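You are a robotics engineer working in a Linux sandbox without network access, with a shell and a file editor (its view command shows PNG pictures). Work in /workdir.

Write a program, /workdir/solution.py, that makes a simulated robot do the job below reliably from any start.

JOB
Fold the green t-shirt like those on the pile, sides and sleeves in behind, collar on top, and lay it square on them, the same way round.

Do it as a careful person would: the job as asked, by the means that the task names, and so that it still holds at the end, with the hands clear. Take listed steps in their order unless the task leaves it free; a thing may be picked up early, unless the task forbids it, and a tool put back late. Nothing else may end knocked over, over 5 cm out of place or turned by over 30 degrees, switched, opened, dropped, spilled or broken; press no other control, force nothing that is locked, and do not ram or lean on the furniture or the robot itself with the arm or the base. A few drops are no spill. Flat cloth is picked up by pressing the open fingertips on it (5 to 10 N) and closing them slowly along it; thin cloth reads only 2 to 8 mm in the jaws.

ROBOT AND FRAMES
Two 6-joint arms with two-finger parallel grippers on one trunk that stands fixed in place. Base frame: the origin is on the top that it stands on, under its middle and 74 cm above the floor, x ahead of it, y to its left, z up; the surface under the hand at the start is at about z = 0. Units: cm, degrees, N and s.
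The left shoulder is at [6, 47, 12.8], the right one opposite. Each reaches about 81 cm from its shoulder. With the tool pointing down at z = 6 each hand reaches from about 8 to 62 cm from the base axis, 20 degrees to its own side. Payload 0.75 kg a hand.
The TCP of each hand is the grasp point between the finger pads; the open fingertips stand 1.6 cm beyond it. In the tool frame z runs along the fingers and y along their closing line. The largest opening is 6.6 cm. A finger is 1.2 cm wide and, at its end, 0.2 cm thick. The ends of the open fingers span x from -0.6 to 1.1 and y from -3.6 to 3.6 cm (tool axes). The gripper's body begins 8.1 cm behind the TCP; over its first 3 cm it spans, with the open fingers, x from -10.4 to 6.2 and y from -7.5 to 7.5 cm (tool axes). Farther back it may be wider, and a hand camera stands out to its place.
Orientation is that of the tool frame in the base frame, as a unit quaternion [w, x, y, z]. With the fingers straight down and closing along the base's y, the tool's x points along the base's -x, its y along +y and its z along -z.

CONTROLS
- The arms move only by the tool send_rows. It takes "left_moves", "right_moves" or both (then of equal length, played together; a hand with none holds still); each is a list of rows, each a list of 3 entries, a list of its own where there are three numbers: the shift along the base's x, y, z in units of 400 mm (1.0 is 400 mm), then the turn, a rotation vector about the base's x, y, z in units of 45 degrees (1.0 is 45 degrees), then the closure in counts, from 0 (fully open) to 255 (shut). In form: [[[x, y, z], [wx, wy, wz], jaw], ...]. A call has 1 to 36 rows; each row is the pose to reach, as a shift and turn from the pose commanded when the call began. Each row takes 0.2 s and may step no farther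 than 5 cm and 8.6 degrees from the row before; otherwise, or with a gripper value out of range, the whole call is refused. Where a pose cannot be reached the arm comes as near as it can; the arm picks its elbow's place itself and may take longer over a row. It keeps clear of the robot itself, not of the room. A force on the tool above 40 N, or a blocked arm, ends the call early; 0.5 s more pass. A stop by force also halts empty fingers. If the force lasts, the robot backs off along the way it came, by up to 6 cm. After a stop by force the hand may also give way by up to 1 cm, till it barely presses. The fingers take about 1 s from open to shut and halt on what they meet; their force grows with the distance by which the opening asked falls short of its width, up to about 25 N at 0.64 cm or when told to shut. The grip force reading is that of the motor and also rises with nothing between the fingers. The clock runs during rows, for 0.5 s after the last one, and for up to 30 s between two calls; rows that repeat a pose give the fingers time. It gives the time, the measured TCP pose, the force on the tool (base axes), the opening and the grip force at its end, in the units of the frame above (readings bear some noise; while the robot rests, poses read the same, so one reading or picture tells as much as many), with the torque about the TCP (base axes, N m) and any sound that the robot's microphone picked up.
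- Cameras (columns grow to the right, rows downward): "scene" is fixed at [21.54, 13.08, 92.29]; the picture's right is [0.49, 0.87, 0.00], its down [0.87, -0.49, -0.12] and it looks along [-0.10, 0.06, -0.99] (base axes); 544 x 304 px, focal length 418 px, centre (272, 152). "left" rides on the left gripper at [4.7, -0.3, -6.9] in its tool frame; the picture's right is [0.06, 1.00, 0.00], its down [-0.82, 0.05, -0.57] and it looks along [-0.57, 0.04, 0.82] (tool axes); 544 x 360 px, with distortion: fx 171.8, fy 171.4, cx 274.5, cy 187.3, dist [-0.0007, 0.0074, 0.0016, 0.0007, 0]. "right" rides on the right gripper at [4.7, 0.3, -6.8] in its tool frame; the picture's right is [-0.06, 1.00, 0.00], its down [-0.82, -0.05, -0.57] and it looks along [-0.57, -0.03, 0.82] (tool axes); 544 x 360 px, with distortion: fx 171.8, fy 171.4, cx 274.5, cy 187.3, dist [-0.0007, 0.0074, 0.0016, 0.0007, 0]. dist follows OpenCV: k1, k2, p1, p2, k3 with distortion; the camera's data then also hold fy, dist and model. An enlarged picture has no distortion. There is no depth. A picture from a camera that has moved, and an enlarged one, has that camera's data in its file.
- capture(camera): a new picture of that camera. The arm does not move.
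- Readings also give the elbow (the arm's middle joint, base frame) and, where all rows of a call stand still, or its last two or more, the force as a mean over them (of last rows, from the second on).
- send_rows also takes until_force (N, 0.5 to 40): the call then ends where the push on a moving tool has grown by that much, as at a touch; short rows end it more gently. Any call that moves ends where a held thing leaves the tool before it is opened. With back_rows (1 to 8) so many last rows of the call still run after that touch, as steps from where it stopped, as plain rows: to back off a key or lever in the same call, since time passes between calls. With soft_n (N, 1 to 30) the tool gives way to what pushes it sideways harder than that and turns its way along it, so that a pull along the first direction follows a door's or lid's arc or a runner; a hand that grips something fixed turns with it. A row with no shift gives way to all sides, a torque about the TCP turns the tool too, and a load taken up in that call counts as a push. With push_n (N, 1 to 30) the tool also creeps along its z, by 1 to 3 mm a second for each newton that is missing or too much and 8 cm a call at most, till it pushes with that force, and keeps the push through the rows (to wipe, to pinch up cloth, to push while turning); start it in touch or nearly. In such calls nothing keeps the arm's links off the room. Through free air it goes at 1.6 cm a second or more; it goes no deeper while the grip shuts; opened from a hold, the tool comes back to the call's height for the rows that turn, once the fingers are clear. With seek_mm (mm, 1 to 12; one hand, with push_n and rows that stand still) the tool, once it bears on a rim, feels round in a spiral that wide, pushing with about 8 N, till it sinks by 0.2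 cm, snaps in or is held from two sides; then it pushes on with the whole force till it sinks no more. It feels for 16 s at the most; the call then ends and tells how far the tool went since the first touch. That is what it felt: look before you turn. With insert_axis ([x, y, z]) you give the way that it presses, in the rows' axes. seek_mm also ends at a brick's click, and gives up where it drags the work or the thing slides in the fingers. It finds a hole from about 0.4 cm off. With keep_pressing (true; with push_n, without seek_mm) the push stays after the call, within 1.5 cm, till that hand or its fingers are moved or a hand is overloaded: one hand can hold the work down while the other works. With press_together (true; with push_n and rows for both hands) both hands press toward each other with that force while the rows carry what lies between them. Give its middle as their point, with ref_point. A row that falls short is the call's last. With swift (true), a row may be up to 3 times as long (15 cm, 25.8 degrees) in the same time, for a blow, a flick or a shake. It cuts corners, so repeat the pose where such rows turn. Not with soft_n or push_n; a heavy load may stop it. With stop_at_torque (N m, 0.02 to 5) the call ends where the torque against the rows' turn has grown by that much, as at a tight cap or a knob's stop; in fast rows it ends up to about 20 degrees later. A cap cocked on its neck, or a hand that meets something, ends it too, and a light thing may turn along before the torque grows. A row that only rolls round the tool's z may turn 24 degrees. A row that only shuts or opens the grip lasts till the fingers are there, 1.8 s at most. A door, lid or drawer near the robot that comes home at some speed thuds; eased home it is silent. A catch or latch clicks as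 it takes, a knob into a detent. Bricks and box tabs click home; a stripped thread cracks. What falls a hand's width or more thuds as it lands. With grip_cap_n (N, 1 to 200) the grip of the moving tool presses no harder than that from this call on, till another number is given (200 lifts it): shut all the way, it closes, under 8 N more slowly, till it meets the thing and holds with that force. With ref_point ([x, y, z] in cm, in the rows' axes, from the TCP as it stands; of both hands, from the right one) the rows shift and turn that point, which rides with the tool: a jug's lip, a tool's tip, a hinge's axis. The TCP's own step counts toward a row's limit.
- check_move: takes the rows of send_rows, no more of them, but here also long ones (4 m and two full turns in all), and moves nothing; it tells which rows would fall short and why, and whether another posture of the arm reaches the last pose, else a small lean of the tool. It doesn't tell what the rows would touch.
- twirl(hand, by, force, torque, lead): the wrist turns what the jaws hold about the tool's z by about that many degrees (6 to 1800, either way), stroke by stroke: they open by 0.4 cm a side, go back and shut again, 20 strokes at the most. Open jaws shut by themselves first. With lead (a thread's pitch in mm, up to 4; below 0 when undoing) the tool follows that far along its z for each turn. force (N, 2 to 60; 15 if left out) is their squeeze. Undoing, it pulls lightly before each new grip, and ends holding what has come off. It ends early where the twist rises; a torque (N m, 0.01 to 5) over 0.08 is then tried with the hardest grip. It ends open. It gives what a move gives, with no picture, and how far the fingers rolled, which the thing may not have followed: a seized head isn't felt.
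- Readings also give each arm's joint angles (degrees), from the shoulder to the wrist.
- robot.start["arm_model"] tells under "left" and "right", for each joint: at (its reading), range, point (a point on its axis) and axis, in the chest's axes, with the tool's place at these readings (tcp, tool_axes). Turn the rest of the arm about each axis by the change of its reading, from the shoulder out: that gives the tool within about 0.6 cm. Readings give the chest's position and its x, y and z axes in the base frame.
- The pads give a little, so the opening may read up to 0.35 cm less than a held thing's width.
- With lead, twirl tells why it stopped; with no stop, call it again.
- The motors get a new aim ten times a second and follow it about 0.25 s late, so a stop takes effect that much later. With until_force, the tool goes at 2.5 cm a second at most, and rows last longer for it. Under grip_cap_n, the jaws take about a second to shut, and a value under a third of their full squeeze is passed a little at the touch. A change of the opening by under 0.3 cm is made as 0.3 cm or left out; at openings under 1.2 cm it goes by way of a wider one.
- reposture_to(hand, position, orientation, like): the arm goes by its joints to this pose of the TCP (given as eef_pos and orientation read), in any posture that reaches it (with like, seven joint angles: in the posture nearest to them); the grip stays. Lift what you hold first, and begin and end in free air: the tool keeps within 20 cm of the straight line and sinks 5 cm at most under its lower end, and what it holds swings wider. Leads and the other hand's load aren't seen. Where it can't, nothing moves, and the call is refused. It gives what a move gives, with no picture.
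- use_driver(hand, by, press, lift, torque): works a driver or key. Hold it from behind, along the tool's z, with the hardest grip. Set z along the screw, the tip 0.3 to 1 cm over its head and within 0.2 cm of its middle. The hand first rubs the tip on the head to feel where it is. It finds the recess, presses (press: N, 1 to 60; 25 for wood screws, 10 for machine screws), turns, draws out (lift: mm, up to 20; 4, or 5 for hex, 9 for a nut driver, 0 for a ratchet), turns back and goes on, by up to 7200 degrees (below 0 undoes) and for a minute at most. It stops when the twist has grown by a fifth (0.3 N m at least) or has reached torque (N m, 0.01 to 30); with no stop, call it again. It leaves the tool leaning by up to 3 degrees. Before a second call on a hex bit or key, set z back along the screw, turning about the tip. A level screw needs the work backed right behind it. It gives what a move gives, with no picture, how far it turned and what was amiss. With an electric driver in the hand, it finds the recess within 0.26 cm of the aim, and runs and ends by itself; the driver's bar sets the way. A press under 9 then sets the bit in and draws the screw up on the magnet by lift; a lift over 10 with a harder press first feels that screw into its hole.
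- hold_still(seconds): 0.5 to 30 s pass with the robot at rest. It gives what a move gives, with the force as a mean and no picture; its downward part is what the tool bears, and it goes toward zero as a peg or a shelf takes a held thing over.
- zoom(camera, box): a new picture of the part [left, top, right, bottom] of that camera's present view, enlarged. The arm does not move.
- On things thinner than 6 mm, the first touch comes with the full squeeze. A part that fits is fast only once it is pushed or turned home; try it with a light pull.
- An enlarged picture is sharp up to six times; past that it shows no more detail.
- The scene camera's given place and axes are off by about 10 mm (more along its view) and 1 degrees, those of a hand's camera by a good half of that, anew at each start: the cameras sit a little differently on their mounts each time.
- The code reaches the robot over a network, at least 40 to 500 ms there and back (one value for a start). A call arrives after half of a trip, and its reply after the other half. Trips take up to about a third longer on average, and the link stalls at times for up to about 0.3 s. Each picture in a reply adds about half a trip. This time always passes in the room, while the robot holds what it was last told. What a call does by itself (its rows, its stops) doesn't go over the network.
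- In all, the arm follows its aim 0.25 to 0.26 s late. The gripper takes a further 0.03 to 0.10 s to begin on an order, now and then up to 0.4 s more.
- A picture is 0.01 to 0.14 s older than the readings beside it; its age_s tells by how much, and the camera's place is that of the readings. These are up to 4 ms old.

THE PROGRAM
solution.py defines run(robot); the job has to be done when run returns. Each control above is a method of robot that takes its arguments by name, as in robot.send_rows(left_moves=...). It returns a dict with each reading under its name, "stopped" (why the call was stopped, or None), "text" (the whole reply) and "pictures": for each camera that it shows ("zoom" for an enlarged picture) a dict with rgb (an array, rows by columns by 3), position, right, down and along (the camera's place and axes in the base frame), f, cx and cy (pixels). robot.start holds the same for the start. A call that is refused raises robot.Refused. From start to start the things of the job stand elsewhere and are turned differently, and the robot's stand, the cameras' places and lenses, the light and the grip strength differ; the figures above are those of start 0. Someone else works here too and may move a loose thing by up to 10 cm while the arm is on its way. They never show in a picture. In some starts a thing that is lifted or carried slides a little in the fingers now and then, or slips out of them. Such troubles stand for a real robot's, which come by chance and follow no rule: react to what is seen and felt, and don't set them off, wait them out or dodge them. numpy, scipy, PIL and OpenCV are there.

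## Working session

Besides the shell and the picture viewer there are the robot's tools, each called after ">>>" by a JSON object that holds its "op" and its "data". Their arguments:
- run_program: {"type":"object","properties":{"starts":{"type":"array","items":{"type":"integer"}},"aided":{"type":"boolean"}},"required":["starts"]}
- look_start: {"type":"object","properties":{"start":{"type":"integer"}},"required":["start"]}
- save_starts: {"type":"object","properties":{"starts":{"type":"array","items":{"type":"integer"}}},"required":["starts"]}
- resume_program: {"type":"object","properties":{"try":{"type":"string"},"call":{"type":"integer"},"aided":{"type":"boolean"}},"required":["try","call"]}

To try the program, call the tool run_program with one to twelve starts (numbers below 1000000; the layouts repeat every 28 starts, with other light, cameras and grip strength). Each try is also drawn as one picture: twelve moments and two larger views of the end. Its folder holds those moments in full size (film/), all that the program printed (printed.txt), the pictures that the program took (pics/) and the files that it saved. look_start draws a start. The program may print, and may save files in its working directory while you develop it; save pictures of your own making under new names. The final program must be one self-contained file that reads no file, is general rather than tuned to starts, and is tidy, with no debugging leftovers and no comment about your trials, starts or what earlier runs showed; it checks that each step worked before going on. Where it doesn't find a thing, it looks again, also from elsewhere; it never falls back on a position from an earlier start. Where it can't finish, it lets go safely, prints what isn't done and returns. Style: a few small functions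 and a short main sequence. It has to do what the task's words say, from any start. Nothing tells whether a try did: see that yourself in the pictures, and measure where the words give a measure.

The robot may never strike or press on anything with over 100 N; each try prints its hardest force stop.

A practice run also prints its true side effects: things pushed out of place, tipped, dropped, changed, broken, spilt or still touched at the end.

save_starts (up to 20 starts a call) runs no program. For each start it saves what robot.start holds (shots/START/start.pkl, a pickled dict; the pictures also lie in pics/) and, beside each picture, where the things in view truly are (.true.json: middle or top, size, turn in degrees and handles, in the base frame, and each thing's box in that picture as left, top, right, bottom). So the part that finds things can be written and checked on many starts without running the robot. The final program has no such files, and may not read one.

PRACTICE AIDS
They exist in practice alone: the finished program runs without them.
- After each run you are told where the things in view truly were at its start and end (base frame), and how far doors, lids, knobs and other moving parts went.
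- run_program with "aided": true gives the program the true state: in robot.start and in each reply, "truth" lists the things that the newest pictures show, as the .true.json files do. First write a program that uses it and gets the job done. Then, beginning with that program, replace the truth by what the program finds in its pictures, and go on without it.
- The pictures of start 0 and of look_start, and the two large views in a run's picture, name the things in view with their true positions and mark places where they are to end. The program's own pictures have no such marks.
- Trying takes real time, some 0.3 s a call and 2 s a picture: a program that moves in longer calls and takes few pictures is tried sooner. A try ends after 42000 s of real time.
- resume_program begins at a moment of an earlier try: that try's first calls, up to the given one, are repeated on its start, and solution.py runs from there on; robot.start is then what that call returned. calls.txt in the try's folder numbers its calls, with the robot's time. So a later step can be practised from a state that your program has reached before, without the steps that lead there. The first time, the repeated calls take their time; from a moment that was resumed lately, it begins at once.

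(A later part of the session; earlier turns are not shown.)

```bash
cd /workdir; ls; cat build.sh; wc -l src/*; cat src/a_head.py
```

```text
__pycache__
build.sh
dev
pics
runs
shots
solution.py
src
src_012
src_015
src_016
src_017
src_018
start0
tools
view
#!/bin/bash
# ./build.sh dev | final
cd /workdir
if [ "$1" = final ]; then cat src/[a-e]_*.py | grep -v '#DBG' > ${2:-solution.py}; else cat src/[a-z]_*.py > ${2:-solution.py}; fi
python3 -m py_compile ${2:-solution.py} && wc -l ${2:-solution.py}
  157 src/a_head.py
  171 src/b_vision.py
  154 src/c_find.py
  220 src/d_motion.py
  223 src/e_steps.py
   47 src/y_variants.py
   55 src/z_dbg.py
 1027 total
"""Fold the heaped green t-shirt like those on the pile and lay it square on them.

The shirt is hung by a sleeve, spread front up between that sleeve and the opposite hem,
hung by one side and laid in an S so that both sides end up behind, and then taken by its
middle and drawn onto the pile, which rolls the hem half under.
"""
import re
from collections import namedtuple

import cv2
import numpy as np
from scipy.ndimage import map_coordinates
from scipy.optimize import least_squares
from scipy.spatial.transform import Rotation

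HANDS = ('left', 'right')
SHOULDER = {'left': np.array([6, 47, 12.8]), 'right': np.array([6, -47, 12.8])}
UPPER_ARM, FOREARM, HAND_LENGTH, TCP_TO_TIPS = 30.59, 30.0, 21.57, 1.6
ARM_SAG, SHOULDER_LAG = 4.7e-4, 0.017        # droop in cm for the reach squared, and for the reach
DOWN = Rotation.from_matrix(np.diag([-1., 1, -1]))
FINGERTIP = np.array([0.72, 0.12, 0])       # corner of a shut fingertip that its camera sees
FULL_OPENING = 6.6
HAND_BALLS = np.array([[0, -2, -6.5, 2.2], [0, 2, -6.5, 2.2], [0, -5, -11, 2.8], [0, 5, -11, 2.8], [0, 0, -11, 3],
                       [-8, 0, -11.6, 3], [-4, 0, -12, 2.2], [4.7, 0, -8.8, 2], [0, 0, -16, 3.4]])
ARM_RADII = np.array([3.8, 3.2, 3.2, 3.2, 3.2, 3.5, 4.5])     # from the wrist to the elbow
WALL_X, WALL_Y, POST_RADIUS, MARGIN = 56.5, -62.5, 1.5, 2.2
BASE_RADIUS, BASE_TOP, SHOULDER_RADIUS, SHOULDER_TOP = 9.5, 6.8, 4.8, 11

CELL = 0.25                                 # top views of the table, in cm
ORIGIN = np.array([-18., -56.])
GRID = ORIGIN + CELL * np.dstack(np.mgrid[:320, :500])
PILE_TOP = 4.1

NARROW, WIDE = 4.4, 5.5                     # openings that gather one ply of the shirt, and two
HEM_FLAP, SHOULDER_FLAP = 9, 5.0            # where the side fold leaves the hem's corner and the neck
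DIAGONAL, SIDE = 46.6, 43.2                 # spans of the hands, from the hem to the sleeve and to the shoulder
WIDTH = {'left': 21.7, 'right': 19}         # cloth between the side folds, at the shoulders and the hem
SLEEVE_SPREAD = (14, 32)                    # where the sleeve is let go
STRIP_BEARING, STRIP_X, STRIP_Y = 6, 10.5, 4
SHIRT_LENGTH, PRINT_AT, FOLD_AT = 46.7, 16.85, 24.7     # from the collar to the hem, the print and the cross fold
INSET = 2.3                                 # the strip is held this far from its edges
FOLD_BACK = 11                              # the fingertips end this far behind the pile's middle
FRICTION = 0.6
FOOT, LOW, RIDE, PEEL_X, FLIP_FIRST = 2.5, 13.5, 11.5, 46, True
PARK = {'left': np.array([30, 52, 22, -50, 0, 0.]), 'right': np.array([40, -47, 18, 0, 0, 0.])}

Oblong = namedtuple('Oblong', 'middle up length width sticks_out')


class Failed(Exception):
    """A step did not work."""


class Hidden(Failed):
    """A picture does not show what is wanted."""


# ---------------------------------------------------------------- geometry

def unit(v):
    return np.asarray(v, float) / np.linalg.norm(v)


def heading(angle):
    return np.array([np.cos(np.radians(angle)), np.sin(np.radians(angle))])


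def bearing(v):
    return np.degrees(np.arctan2(v[1], v[0]))


def wrap(angle, period=360):
    return (angle + period / 2) % period - period / 2


def left_of(v):
    return np.array([-v[1], v[0]])


def turned(v, angle):
    return np.cos(np.radians(angle)) * v + np.sin(np.radians(angle)) * v[..., ::-1] * [-1, 1]


def pose(xy, z, yaw, lean=0, towards=0):
    """The fingertips' x, y, z, the turn about the vertical, and the lean of the fingers towards x and y."""
    return np.r_[xy[:2], z, yaw, lean * heading(towards)]


def rotation(p):
    p = np.asarray(p, float)
    lean = np.stack([p[..., 5], -p[..., 4], 0 * p[..., 3]], -1)
    return (Rotation.from_rotvec(lean, degrees=True)
            * Rotation.from_rotvec(p[..., 3:4] * [0, 0, 1], degrees=True) * DOWN)


def read_pose(reply, hand, near_yaw=0):
    turn = Rotation.from_quat(np.roll(reply[hand + '_orientation'], -1))
    fingers = turn.apply([0, 0, 1])
    tips = reply[hand + '_eef_pos'] + TCP_TO_TIPS * fingers
    p = pose(tips, tips[2], 0, np.degrees(np.arccos(np.clip(-fingers[2], -1, 1))), bearing(fingers))
    p[3] = near_yaw + wrap(bearing((rotation(p).inv() * turn).apply([1, 0, 0])) * -1 - near_yaw)
    return p


def shifted(p, xy=(0, 0), z=0):
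    return p + np.r_[xy, z, 0, 0, 0]


def posture(hand, p):
    """The tool's axes, the wrist's place and distance from the shoulder, and the angle at which the upper arm rises."""
    turn = rotation(p).as_matrix()
    wrist = p[:3] - SHOULDER[hand] - HAND_LENGTH * turn[:, 2]
    span = np.linalg.norm(wrist)
    corner = (UPPER_ARM ** 2 + span ** 2 - FOREARM ** 2) / (2 * UPPER_ARM * span)
    return turn, wrist, span, np.arcsin(wrist[2] / span) + np.arccos(min(corner, 1))


def arm_shape(hand, p):
    """Balls (x, y, z, radius) that cover a hand and its forearm, and how far the joints are past their limits."""
    turn, wrist, span, rise = posture(hand, p)
    elbow = UPPER_ARM * np.r_[np.cos(rise) * unit(wrist[:2]), np.sin(rise)]
    bend = np.degrees(np.arccos(np.clip(unit(wrist - elbow) @ turn[:, 2], -1, 1)))
    centres = np.vstack([p[:3] + HAND_BALLS[:, :3] @ turn.T, SHOULDER[hand] + np.linspace(wrist, elbow, len(ARM_RADII))])
    return (np.column_stack([centres, np.r_[HAND_BALLS[:, 3], ARM_RADII]]),
            [span - 59, 13 - np.hypot(*wrist[:2]), (bend - 121) / 4, (13 - np.degrees(rise)) / 4])


def strain(poses):
    """By how many cm these poses are out of reach or too near the table, walls, robot or each other."""
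    faults, arms = [], []
    for hand, p in poses.items():
        balls, limits = arm_shape(hand, p)
        x, y, z, radius = balls.T
        out = np.linalg.norm(balls[:, :2] - SHOULDER[hand][:2], axis=1)
        gaps = np.array([np.hypot(x, y) - POST_RADIUS, np.hypot(out, np.maximum(z - SHOULDER_TOP, 0)) - SHOULDER_RADIUS,
                         np.hypot(np.maximum(out - BASE_RADIUS, 0), np.maximum(z - BASE_TOP, 0))])
        faults += [limits, x + radius - WALL_X, WALL_Y + radius - y, np.clip(1.4 * p[2], p[2], 7.5) + radius - z,
                   MARGIN + radius - gaps.min(0)]
        arms.append(balls)
    if len(arms) == 2:
        one, other = arms[0][:, None], arms[1]
        faults.append((one[..., 3] + other[:, 3] + MARGIN - np.linalg.norm((one - other)[..., :3], axis=2)).ravel())
    return np.maximum(np.concatenate(faults), 0)


def cleared(wanted, others=(), change=None):
    """The wanted poses, turned and leant just enough to be free of strain, and that change of their angles."""
    def changed(angles):
        return {h: wanted[h] + np.r_[0, 0, 0, a] for h, a in zip(wanted, angles.reshape(-1, 3))}

    def cost(angles):
        return np.r_[angles / give, 4 * strain(dict(others, **changed(angles)))]

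    give = np.tile([18, 30, 30], len(wanted))
    start = 0 * give if change is None else change      # a full turn is added, as the solver's steps are relative
    change = least_squares(lambda angles: cost(angles - 360), start + 360, method='lm', x_scale=give, xtol=2e-4, ftol=1e-4).x - 360
    return changed(change), change
```

```bash
cd /workdir; cat src/e_steps.py
```

```text
# ---------------------------------------------------------------- the steps

def both(x, z, y, span, lean=0, **options):
    """A leg that holds the cloth between the hands, which lean away from their shoulders."""
    leg = dict(options)
    for hand, side in zip(HANDS, (1, -1)):
        xy = np.array([x, y + side * span / 2])
        leg[hand] = pose(xy, z, -90 * side, lean, bearing(xy - SHOULDER[hand][:2]))
    return leg


def take_sleeve(arms, near):
    """The left hand takes the sleeve that sticks out of the heap, or that it has let go near a place."""
    for _ in range(4):
        view, (tip, out) = survey(arms, lambda v: find_tip(v, near), 'left', (16, 14), z=1.5)
        if pinch(arms, view, {'left': (tip - 2.5 * out, bearing(-out), 0)}, FULL_OPENING, (0.15, 2)):
            arms.move({'left': shifted(arms.aim['left'], (4, 0), 16)}, {'left': pose((24, 10), 39, -40)})
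            return
    raise Failed('the sleeve could not be picked up')


def lay_in_line(arms, attempt):
    """Hangs the shirt from the left hand and draws it out along the table, each attempt in another way."""
    lay(arms, 'BHCDE'[attempt])


def take_hem(arms):
    """The right hand takes the hem near the corner that hangs lowest from the held sleeve."""
    for attempt in range(4):
        lay_in_line(arms, attempt)
        try:
            view, (corner, along) = survey(arms, lambda v: find_hem(v, arms.at('left')[:2]), 'right', (34, 10))
            spot = corner + HEM_FLAP * along - 1.7 * left_of(along)
            if pinch(arms, view, {'right': (spot, bearing(along) - 90, 0)}, NARROW, (0.2, 0.58)):
                return
        except Failed as trouble:
            say('NOTE', trouble, getattr(find_hem, 'last', '')) #DBG
            print('Laying the shirt out again:', trouble)
            park(arms, 'right')
    raise Failed('the hem could not be picked up')


def spread(arms):
    """Hangs the shirt between sleeve and hem, draws it flat and lets go of the sleeve."""
    arms.move(both(40, 16.5, 26, DIAGONAL - 2), both(51.5, 35, 14, DIAGONAL - 1, 35), {'rows': 2},
              both(42, 25.5, 13, DIAGONAL - 0.5, 10), both(30, 14.5, 10, DIAGONAL),
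              {'left': pose(SLEEVE_SPREAD, 2.4, -90), 'right': pose(np.subtract(SLEEVE_SPREAD, (0, DIAGONAL)), 8, 90)})
    release(arms, ['left'])
    arms.move({'left': pose((24, 40), 20, -90)}, {'left': PARK['left']})


def take_shoulder(arms):
    """The left hand takes the shoulder on the side where the right one holds the hem."""
    for _ in range(3):
        view, (neck, along) = survey(arms, find_shoulder, 'left', (34, 15))
        spot = neck + SHOULDER_FLAP * along - 1.5 * left_of(along)
        span = np.linalg.norm(spot - view.expected_offset('left', spot) - arms.at('right')[:2])
        say('NOTE span', span.round(1)) #DBG
        if span < SIDE - 8.5:
            raise Failed('the shirt is not spread out')
        if pinch(arms, view, {'left': (spot, wrap(bearing(along) + 45) - 135, 0)}, NARROW, (0.2, 0.8)):
            return
    raise Failed('the shoulder could not be picked up')


def fold_sides(arms, pile_cells):
    """Hangs the shirt by one fold line and lays it down in an S beside the pile, so that both sides lie behind."""
    up = heading(STRIP_BEARING)
    across = left_of(up)
    clear = (pile_cells @ across).max() + 3
    corner = np.array([STRIP_X, max(STRIP_Y, (clear - STRIP_X * across[0]) / across[1])])

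    def leg(aside, height, share=0, back=0, span=SIDE, lean=0, **options):
        """Both hands so far aside of the fold line and so high, plus a share of the width for each."""
        for hand, end in zip(HANDS, (1, -1)):
            xy = corner + (SIDE / 2 + end * span / 2 - back) * up + (aside + share * WIDTH[hand]) * across
            options[hand] = pose(xy, height + max(share, 0) * WIDTH[hand], STRIP_BEARING - 90 * (1 + end),
                                 lean * (hand == 'right'), STRIP_BEARING + 90)
        return options

    arms.move(leg(6, 23, span=SIDE - 4), leg(1, 43, span=SIDE - 1), leg(-10, 43, back=3), {'rows': 3}, trust=0)
    snap(arms, 'scene', 'sidehang') #DBG
    arms.move(leg(-9, 35.5, back=3), leg(10, 28.5), leg(-4, 1.9, 1, step=3), leg(0, 0.6, 1, step=3),
              leg(0, 2.5, 0.5, lean=30, step=3), leg(0, 2.9, 0.15, lean=30, step=3),
              leg(0, 1.4, lean=30, step=2), trust=0)
    release(arms, HANDS, NARROW)
    park(arms, *HANDS)


def trail(length, height):
    """How far behind the hands the end of a cloth of this length lies that they drag at this height."""
    lying = np.linspace(0.01, length - height, 200)
    sag = FRICTION * lying
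    i = np.argmin(abs(lying + np.sqrt(height ** 2 + 2 * height * sag) - length))
    return lying[i] + sag[i] * np.arccosh(1 + height / sag[i])


def drop_poses(places, pile):
    """Poses with the fingertips just over the pile, the left hand reaching round the robot's post."""
    turn = bearing(pile.up)
    return cleared({'left': pose(places['left'], PILE_TOP + 1, turn - 102, 38, turn - 105),
                    'right': pose(places['right'], PILE_TOP + 1, turn + 80, 22, turn + 180)})[0]


def line(poses, up):
    """Gives legs that lie so far ahead of these poses and so much higher."""
    return lambda ahead, z, step=3: dict(step=step, **{h: shifted(p, ahead * up, z) for h, p in poses.items()})


def apart(poses, span, across):
    """These poses moved so that the left hand is span cm across from the right one."""
    middle = np.mean([p[:2] for p in poses.values()], 0)
    return {h: np.r_[middle + side * span / 2 * across, poses[h][2:]] for h, side in zip(HANDS, (1, -1))}


def hover_over_pile(arms, view, pile, sides):
    """Finds the poses in which the hands are to end, so far to the left of the pile's middle line."""
    arms.set_jaws(HANDS, WIDE, now=False)
    arms.move({'left': pose((26, -2), 20, -100), 'right': pose((28, -32), 20, 70)})
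    drops = line_up(arms, view, {h: pile.middle - 3 * pile.up + s * left_of(pile.up) for h, s in sides.items()},
                    lambda places: drop_poses(places, pile), [7])
    say('DROPS', {h: p.round(1).tolist() for h, p in drops.items()}, sides, strain(drops).max().round(2)) #DBG
    arms.move({h: shifted(p, (8, 0), 12) for h, p in drops.items()})
    return {h: shifted(p, (3 - FOLD_BACK) * pile.up + 0.3 * left_of(pile.up)) for h, p in drops.items()}


def take_strip(arms, sides):
    """Both hands pinch all plies of the strip on its cross fold, so far to the left of its middle line."""
    for force in (6, 8, 9, 10):
        view, strip = survey(arms, find_strip, 'left', (30, 15), z=1)
        grips = pinch(arms, view, {h: (strip.middle + s * left_of(strip.up), bearing(strip.up) - 90 * np.sign(s), 28)
                                   for h, s in sides.items()}, WIDE, (0.45 if force < 10 else 0.15, 2), force, above=1.5)
        if grips:
            return {h: np.r_[p[:2], arms.at(h)[2] - 0.4, p[3:]] for h, p in grips.items()}, strip
    raise Failed('the strip could not be picked up')


def carry(arms, grips, drops, strip, pile):
    """Lifts the middle of the strip, rolls the hem half under and draws both halves onto the pile.

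    Their ends stay on the ground all the way, as the side folds would spring open in the air.
    """
    hang = SHIRT_LENGTH - FOLD_AT - WIDE / 2
    at, over = line(grips, strip.up), line(drops, pile.up)
    out, front = PEEL_X - np.mean([p[0] for p in grips.values()]), FOLD_BACK + pile.length / 2 + 2
    arms.move(at(0.35 * out, 9), at(out, hang - 3), trust=0.8, level=True)
    arms.move(at(out - 2, hang - 2.5), at(out - 6, hang - FOOT, 3.6), at(out - 10, hang - FOOT, 3.6), at(out - 14, LOW),
              trust=0.6, level=True)
    snap(arms, 'scene', 'flipped') #DBG
    arms.move(over(front, LOW - PILE_TOP - 1), trust=0.8, level=True)
    snap(arms, 'scene', 'front') #DBG
    arms.move(over(front - 8, RIDE - 1), trust=0.8, level=True)
    snap(arms, 'scene', 'edge') #DBG
    arms.move(over(hang - trail(hang, RIDE), RIDE - 1), over(hang + 0.5 - trail(hang, 11), 10), trust=0.8, level=True)
    snap(arms, 'scene', 'ride') #DBG
    arms.move(over(hang + 0.5 - trail(hang, 7), 6), over(0.5, 1.5), over(0, 0.5, 2), trust=0.8, level=True)
    arms.move(over(0, 0.5))


def fold_lengthwise(arms):
    """Makes a strip of the shirt, beside the pile and front up; begins anew where a step fails."""
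    view, pile = survey(arms, find_pile, 'right', (16, -22), 'pile', PILE_TOP - 0.6)
    park(arms, 'right')
    sleeve = None
    for _ in range(ROUNDS):
        try:
            take_sleeve(arms, sleeve)
            prelude(arms) #DBG
            take_hem(arms)
            sleeve = SLEEVE_SPREAD
            spread(arms)
            take_shoulder(arms)
            sleeve = None
            fold_sides(arms, GRID[view.patch] - view.expected_offset('right', pile.middle))
            strip = survey(arms, find_strip, 'left', (30, 15), z=1)[1]
            say('STRIP', strip) #DBG
            if abs(strip.width - pile.width) > 4 or strip.sticks_out > 3.5:
                raise Failed('the sides are not folded in')
            return strip
        except Failed as trouble:
            say('NOTE anew:', trouble); snap(arms, 'scene', 'anew') #DBG
            print('Beginning anew:', trouble)
            if arms.holding == {'left'}:
                sleeve = arms.at('left')[:2]
            let_go(arms)
    raise Failed('the sides of the shirt are not folded in')


def lay_on_pile(arms, strip):
    """Folds the strip across on its way onto the pile."""
    view, pile = survey(arms, find_pile, 'right', (16, -22), 'pile', PILE_TOP - 0.6)
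    say('PILE', pile) #DBG
    half = strip.width / 2 - INSET
    end = pile.middle - FOLD_BACK * pile.up - view.expected_offset('right', pile.middle)
    room = next((r for r in np.arange(half, 3, -0.25)
                 if np.linalg.norm(end - r * left_of(pile.up) - SHOULDER['right'][:2]) > BASE_RADIUS + 5), 3)
    sides = {'left': half, 'right': -room}
    drops = hover_over_pile(arms, view, pile, sides)
    park(arms, *HANDS)
    grips, strip = take_strip(arms, sides)
    across = (grips['left'] - grips['right'])[:2]
    span = np.linalg.norm(across) - 0.8
    carry(arms, apart(grips, span, unit(across)), apart(drops, span, left_of(pile.up)), strip, pile)
    snap(arms, 'scene', 'placed') #DBG
    release(arms, HANDS, 3)
    arms.move({h: shifted(arms.aim[h], (14, 0), 7) for h in HANDS},
              {'left': pose((30, 14), 26, -60), 'right': pose((36, -38), 24, 40)})
    park(arms, *HANDS)


def run(robot):
    arms = Arms(robot)
    try:
        park(arms, *HANDS)
        for hand in HANDS:
            arms.picture(hand)
        lay_on_pile(arms, fold_lengthwise(arms))
        snap(arms, 'scene', 'end') #DBG
    except Failed as trouble:
        say('FAILED', trouble); snap(arms, 'scene', 'failed') #DBG
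        print('Not done:', trouble)
        let_go(arms)
```

```bash
cd /workdir; cat src/d_motion.py; cat src/y_variants.py; cat src/z_dbg.py
```

```text
# ---------------------------------------------------------------- moving

def rows_needed(start, goal, step, turn):
    shift = np.linalg.norm((goal - start)[:, :3], axis=1)
    angle = np.maximum(np.degrees((rotation(goal) * rotation(start).inv()).magnitude()), abs(goal - start)[:, 3])
    return max(1, int(np.ceil(max(shift.max() / step, angle.max() / turn))))


def tcp(p):
    return p[:3] - rotation(p).apply([0, 0, TCP_TO_TIPS])


class Arms:
    """Both arms. A leg of a move is a dict with a pose for each moving hand, and maybe step or rows."""

    def __init__(self, robot):
        self.robot, self.reading = robot, robot.start
        self.aim = {hand: read_pose(robot.start, hand) for hand in HANDS}
        self.closure = dict.fromkeys(HANDS, 0)
        self.droop = dict.fromkeys(HANDS, 0)
        self.mount = dict.fromkeys(HANDS)
        self.holding, self.scene_offsets = set(), []

    def at(self, hand):
        return read_pose(self.reading, hand, self.aim[hand][3])

    def opening(self, hand):
        return self.reading[hand + '_gripper_width']

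    def plan(self, legs, pace=1):
        hands = [h for h in HANDS if any(h in leg for leg in legs)]
        track = [np.array([self.aim[h] for h in hands])]
        goal, change = track[0], None
        for leg in legs:
            start, goal = goal, np.array([leg.get(h, p) for h, p in zip(hands, goal)])
            count = max(leg.get('rows', 1), rows_needed(start, goal, leg.get('step', 4.6 * pace), 7.8 * max(pace, 1)))
            for row in np.linspace(start, goal, count + 1)[1:]:
                row, change = cleared(dict(zip(hands, row)), self.aim, change)
                STRAINS.append((strain({**self.aim, **row}).max(), stage(), row, change)) #DBG
                if strain({**self.aim, **row}).max() > 3:
                    raise Failed('there is no room for the arms')
                row = np.array(list(row.values()))
                track += list(np.linspace(track[-1], row, rows_needed(track[-1], row, 4.7 * pace, 8.4 * max(pace, 1)) + 1)[1:])
        return [dict(zip(hands, row)) for row in track[1:]]

    def moves(self, rows):
        return {h + '_moves': [[((tcp(row[h]) - tcp(self.aim[h])) / 40).tolist(),
                                ((rotation(row[h]) * rotation(self.aim[h]).inv()).as_rotvec(degrees=True) / 45).tolist(),
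                                self.closure[h]] for row in rows] for h in rows[0]}

    def can(self, *legs):
        """Whether the arms reach these legs and keep clear of the robot."""
        rows = self.plan(legs, pace=3)
        return 'fall short' not in self.robot.check_move(**self.moves(rows[-36:]))['text']

    def levelled(self, rows):
        """The rows, raised by how much more the soft arms will droop there, by their weight and friction."""
        before, raised = dict(self.droop), []
        for last, row in zip([self.aim] + rows, rows):
            for hand, p in row.items():
                reach = np.linalg.norm(p[:2] - SHOULDER[hand][:2])
                rising = np.sign(posture(hand, p)[3] - posture(hand, last[hand])[3])
                self.droop[hand] += np.clip(reach * (ARM_SAG * reach + SHOULDER_LAG * rising) - self.droop[hand], -1.1, 1.1)
            raised.append({h: shifted(p, z=self.droop[h] - before[h]) for h, p in row.items()})
        return raised

    def move(self, *legs, trust=0.6, swift=False, level=False):
        """Plays the legs. The soft arms trail; trust is the share of that which later moves make up for."""
        pace = 3 if swift else 0.78 if level else 1
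        rows = self.plan(legs, pace)
        for _ in range(8 + len(rows) // 36):
            moves = self.moves(self.levelled(rows[:36]) if level else rows[:36])
            self.robot.last = rows[:36][-1] #DBG
            self.reading = self.robot.send_rows(**moves, swift=swift)
            short = re.search(r'as far as the arm can: row (\d+)', self.reading['text'])
            done = int(short[1]) if short else 36
            self.aim.update(rows[:done][-1])
            share = 1 if short or self.reading['stopped'] else trust * (done >= len(rows))
            self.aim.update({h: self.aim[h] + share * (self.at(h) - self.aim[h]) for h in rows[0]})
            lost = {h for h in self.holding if self.opening(h) < 0.05}
            self.holding -= lost
            if lost or self.reading['stopped']:
                raise Failed('the cloth slipped from the fingers' if lost else self.reading['stopped'])
            if done >= len(rows):
                return
            rows = self.plan(rows[done:], pace)
        raise Failed('the arms do not get there')

    def set_jaws(self, hands, opening, now=True):
        """Opens or shuts the fingers, at once or during the next move."""
        self.holding -= set(hands)
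        self.closure.update(dict.fromkeys(hands, round(255 * (1 - opening / FULL_OPENING))))
        if now:
            self.reading = self.robot.send_rows(**self.moves([{h: self.aim[h] for h in hands}]))

    def press_and_shut(self, hands, force):
        """Presses the fingertips straight down and shuts them."""
        moves = self.moves([{h: self.aim[h] for h in hands}] * 8)
        for rows in moves.values():
            rows[-1][2] = 255
        self.reading = self.robot.send_rows(**moves, push_n=force, insert_axis=[0, 0, -1])
        self.closure.update(dict.fromkeys(hands, 255))
        self.droop.update(dict.fromkeys(hands, 0))
        self.aim.update({h: self.at(h) for h in hands})

    def picture(self, camera):
        picture = dict(self.robot.capture(camera=camera)['pictures'][camera])
        picture.update(colour_masks(picture['rgb']))
        if camera in HANDS:
            at, opening = self.at(camera), self.opening(camera)
            if self.mount[camera] is None and opening > 4:
                self.mount[camera] = mount_error(picture, at, opening)
            if self.mount[camera] is not None:
                picture['position'] = picture['position'] + rotation(at).apply(self.mount[camera])
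            picture['tips'] = at[:3] + rotation(at).apply(fingertips(opening))
        return picture


def park(arms, *hands):
    """Takes open hands up and out of the scene camera's way."""
    arms.set_jaws(hands, FULL_OPENING, now=False)
    up = {h: shifted(arms.aim[h], (max(0, 20 - arms.aim[h][0]) / 2, 0), max(0, 18 - arms.aim[h][2])) for h in hands}
    arms.move(up, {h: PARK[h] for h in hands})


def overlook(hand, spot):
    """A pose from which the hand's camera sees a spot from high up."""
    x, side = np.clip(spot[0] - 4, 4, 36), np.sign(SHOULDER[hand][1])
    nearest = abs(SHOULDER[hand][1]) - np.sqrt(36 ** 2 - (x - SHOULDER[hand][0]) ** 2)
    return pose((x, side * max(side * spot[1], nearest, 15)), 38.5, 0)


def survey(arms, find, hand, spot, thing='shirt', z=0.5):
    """A view and what is found in it: the scene camera's or, where that is blocked, a hand's."""
    view = View(arms.picture('scene'), thing, z, arms.scene_offsets)
    for aside in (0, -7, 7, -14):
        try:
            return view, find(view)
        except Hidden:
            seen = GRID[view.patch]
            spot = seen.mean(0) if len(seen) * CELL ** 2 > 150 else spot
        arms.set_jaws([hand], FULL_OPENING, now=False)
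        arms.move({hand: shifted(arms.aim[hand], z=max(0, 18 - arms.aim[hand][2]))},
                  {hand: overlook(hand, np.add(spot, (aside, 0)))})
        view = View(arms.picture(hand), thing, z)
    return view, find(view)


def level_grips(xy, yaw, lean):
    """Poses with both fingertips on the table at xy, those nearest to the wanted yaw and lean first."""
    options = [(turn, tilt) for turn in range(-60, 61, 10) for tilt in range(-36, 49, 4)]
    for turn, tilt in sorted(options, key=lambda o: 1.2 * abs(o[0]) + abs(o[1] - lean)):
        p = pose(xy, 0, yaw + turn, tilt, yaw + turn)
        lowest_edge = rotation(p).apply([0.25 + 0.85 * np.clip(tilt / 6, -1, 1), 0, 0])
        yield shifted(p, -lowest_edge[:2], -lowest_edge[2])


def choose_grips(arms, grips):
    """For each hand the best grip that it can come down to, next to the hand before it."""
    chosen = {}
    for hand, grip in grips.items():
        for p in level_grips(*grip):
            heights = [{h: shifted(q, z=z) for h, q in {**chosen, hand: p}.items()} for z in (2, -1)]
            if all(strain(poses).max() < 0.3 for poses in heights) and arms.can(*heights):
                chosen[hand] = p
                break
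        else:
            raise Failed(f'the {hand} hand cannot get there')
    return chosen


def line_up(arms, view, places, choose, heights=(7, 3)):
    """Hovers over places in a view and returns the poses that meet them; choose gives poses for places as read."""
    offsets = {h: view.expected_offset(h, xy) for h, xy in places.items()}
    for height, search in zip(heights, (7 if view.offsets else 11, 3)):
        poses = choose({h: xy - offsets[h] for h, xy in places.items()})
        far = any(np.linalg.norm((arms.aim[h] - p)[:2]) > 12 for h, p in poses.items())
        arms.move(*[{h: shifted(p, z=z) for h, p in poses.items()} for z in [height + 8] * far + [height]])
        for hand in places:
            offset, agreement = register(view, arms.picture(hand), offsets[hand], search)
            poses[hand], offsets[hand] = shifted(poses[hand], offsets[hand] - offset), offset
            say('REG', hand, height, offset.round(1), round(agreement, 2)) #DBG
    view.offsets += [(h, xy, offsets[h]) for h, xy in places.items()]
    return poses


def pinch(arms, view, grips, opening, thickness, force=6, above=1.0):
    """Picks the cloth up at places in a view; grips gives each hand's place, yaw and lean.

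    Where a grip is not within the wanted thickness, the hands let go again and get out of the way.
    """
    arms.set_jaws(grips, opening, now=False)
    poses = line_up(arms, view, {h: grip[0] for h, grip in grips.items()},
                    lambda places: choose_grips(arms, {h: (xy, *grips[h][1:]) for h, xy in places.items()}))
    arms.move({'step': 1, **{h: shifted(p, z=above) for h, p in poses.items()}})
    arms.press_and_shut(grips, force)
    say('GRASP', {h: (p.round(1).tolist(), (arms.at(h) - p)[:3].round(1).tolist(), arms.opening(h)) for h, p in poses.items()}) #DBG
    if all(thickness[0] <= arms.opening(h) <= thickness[1] for h in grips):
        arms.holding |= set(grips)
        return poses
    release(arms, grips, opening)
    park(arms, *grips)
    return None


def release(arms, hands, opening=FULL_OPENING):
    """Opens the fingers and draws them up out of the cloth."""
    arms.set_jaws(hands, opening)
    arms.move({h: shifted(arms.aim[h], -4 * rotation(arms.aim[h]).apply([0, 0, 1])[:2], 8) for h in hands})


def let_go(arms):
    """Sets down what the hands hold on the free part of the table, and parks them."""
    shut = [h for h in HANDS if arms.closure[h] == 255]
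    arms.holding.clear()
    if shut:
        arms.move({h: np.r_[np.maximum(arms.aim[h][:2], (16, 0)), 5, arms.aim[h][3], 0, 0] for h in shut})
        release(arms, shut)
    park(arms, *HANDS)

ROUNDS, LAYS = 2, ''
TENSION = ((43, 2, 50, -62), (41, 15, 45, -70), (39.5, 28, 38, -80), (38, 39, 30, -85), (38, 50, 19, -90), (38, 59, 3.4, -90))
def lay(arms, kind):
    L = lambda *p: {'left': pose(p, p[2], *p[3:])}
    low = arms.aim['left'][2] < 10
    if kind == 'H' and low:
        arms.move(L(36, 40, 24, -90), L(33, 20, 22, -60), L(26, 16, 12, -20), L(28, 24, 7, -20), L(26, 14, 39, -40))
    elif kind == 'S':
        view = View(arms.picture('scene'), 'shirt', .5, arms.scene_offsets); o = view.outline(); s = arms.at('left')[:2]
        tip = o[np.argmax(np.linalg.norm(o - s, axis=1) * (o[:, 0] < 39))]
        try:
            if pinch(arms, view, {'right': (tip + 3.5 * unit(s - tip), 30, 0)}, NARROW, (0.15, 2)):
                span = min(DIAGONAL + 2, np.linalg.norm(s - arms.at('right')[:2]))
                arms.move(both(40, 16.5, 26, span - 2), both(51.5, 35, 14, span - 1, 35), {'rows': 2},
                          both(42, 25.5, 16, span - 0.5, 10), both(30, 14.5, 20, span), both(18, 4, 26, span))
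                release(arms, ['right']); park(arms, 'right'); snap(arms, 'scene', 'rough')
        except Failed as e:
            say('NOTE rough', e); arms.holding.discard('right'); park(arms, 'right')
        arms.move(L(26, 20, 39, -50))
    elif low:
        arms.move(L(38, 30, 40, -80))
    if kind == 'A':
        hang, path = L(35, -7, 61, -60), ((36.5, 6.5, 51, -70), (38, 27, 38.5, -80), (38, 47, 20.5, -90), (38, 59, 3.4, -90))
    elif kind == 'C':
        hang, path = L(38, 3, 56, -105, 90, -105), ((38, 9, 49, -105, 75, -105), (38, 20, 43, -110, 45, -105), (38, 30, 37, -110, 15, -105)) + TENSION[3:]
    elif kind == 'D':
        hang, path = L(42, 4, 56, -5, 90, -5), ((41, 10, 49, -10, 75, -10), (40, 20, 43, -25, 45, -15), (39, 30, 37, -45, 15, -25), (38, 39, 30, -65)) + TENSION[4:]
    else:
        hang, path = L(44, -7, 56, -55), TENSION
    arms.move(hang, {'rows': 4})
    snap(arms, 'scene', 'hang' + kind)
    arms.move(*[dict(L(*p), step=11) if kind == 'E' else L(*p) for p in (path[1::2] if kind == 'E' else path)], swift=kind == 'E')
    snap(arms, 'scene', 'lay' + kind)
def prelude(arms):
    global LAYS
    kinds, LAYS = LAYS, ''
    for kind in kinds: lay(arms, kind)
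    if kinds: globals()['LAID'] = True
def lay_in_line(arms, attempt):
    if not globals().pop('LAID', False): lay(arms, 'BHBCD'[attempt])
HI, LO = dict(RIDE=16, LOW=15), dict(RIDE=13, LOW=12.5)
VARIANTS = {
    0: dict(LAYS='BCDEH'), 7: dict(LAYS='BDHCE', **HI), 8: dict(LAYS='BECHD', **LO), 27: dict(LAYS='BHEDC'),
    35: dict(LAYS='CSD', **LO), 36: dict(LAYS='DSC', **HI), 28: dict(LAYS='ESB', **LO), 9: dict(LAYS='CDEBH', **HI),
    11: dict(LAYS='BEDC'), 10: dict(LAYS='EBCD', **LO), 14: dict(LAYS='DCHB', **HI), 25: dict(LAYS='BDCE'),
}

# ---------------------------------------------------------------- development only
import os, pickle, time
STRAINS = []
def say(*a):
    with open('log.txt', 'a') as f: print(*a, file=f)
def snap(arms, camera, name):
    arms.robot.label = name; arms.robot.capture(camera=camera)
class Logged:
    def __init__(s, robot):
        s.r, s.start, s.Refused, s.n, s.t0, s.label, s.arms = robot, robot.start, robot.Refused, 0, time.time(), None, None
        s.reading = {k: v for k, v in robot.start.items() if k != 'pictures'}
    def note(s, what, o, t):
        s.n += 1; msg = f"#{s.n} {what} t={o.get('time')} real={time.time()-t:.0f}/{time.time()-s.t0:.0f}"
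        if 'rows' in what:
            s.reading = {k: v for k, v in o.items() if k != 'pictures'}
            for h in s.last:
                at = read_pose(o, h, s.last[h][3])
                msg += f" | {h[0]} {s.last[h].round(1).tolist()} err={(at-s.last[h]).round(1).tolist()} F={o[h+'_wrist_force']} w={o[h+'_gripper_width']}"
        for l in o['text'].split('\n'):
            if any(k in l for k in ('out of reach', 'stopped', 'sound', 'heard', 'left the', 'slip', 'short', 'leant')): msg += '\n    !! ' + l
        g = [x for x in o.get('truth') or [] if 'green' in x['name']]
        if g and 'rows' in what: g = g[0]; msg += f"\n      own={g.get('own_corners')} neck={g.get('neck')}"
        say(msg); return o
    def send_rows(s, **k):
        t = time.time(); n = len(k.get('left_moves') or k['right_moves']); return s.note(f'{stage()} rows={n}', s.r.send_rows(**k), t)
    def check_move(s, **k):
        t = time.time(); return s.note('check', s.r.check_move(**k), t)
    def capture(s, camera):
        t = time.time(); o = s.note('cap ' + camera, s.r.capture(camera=camera), t)
        name = s.label or stage(); s.label = None
        pickle.dump(dict(pic=o['pictures'][camera], truth=o.get('truth'), reading=s.reading, n=s.n), open(f'{s.n:03d}_{name}_{camera}.pkl', 'wb'))
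        return o
    def __getattr__(s, k): return getattr(s.r, k)
def stage():
    import sys
    f = sys._getframe(); names = []
    while f: names.append(f.f_code.co_name); f = f.f_back
    names = [n for n in names if n not in ('stage', 'send_rows', 'capture', 'move', 'picture', 'run', '_run', '<module>', 'set_jaws') and n in globals()]
    return '.'.join(names[::-1][-2:]).replace('_', '') or 'run'
_moves = Arms.moves
def _logged_moves(self, rows):
    self.robot.last = rows[-1]; return _moves(self, rows)
Arms.moves = _logged_moves
def start_id(robot):
    for i in range(30):
        s = pickle.load(open(f'/workdir/shots/{i}/start.pkl', 'rb'))
        if np.allclose(s['pictures']['scene']['position'], robot.start['pictures']['scene']['position'], atol=0.05): return i
_run = run
def run(robot):
    sid = int(os.getcwd().split('start')[-1]) if 'start' in os.getcwd() else start_id(robot)
    v = VARIANTS.get(sid, {}); globals().update(v); say('START', sid, v)
    try: _run(Logged(robot))
    except Exception:
        import traceback; say(traceback.format_exc()); raise
```

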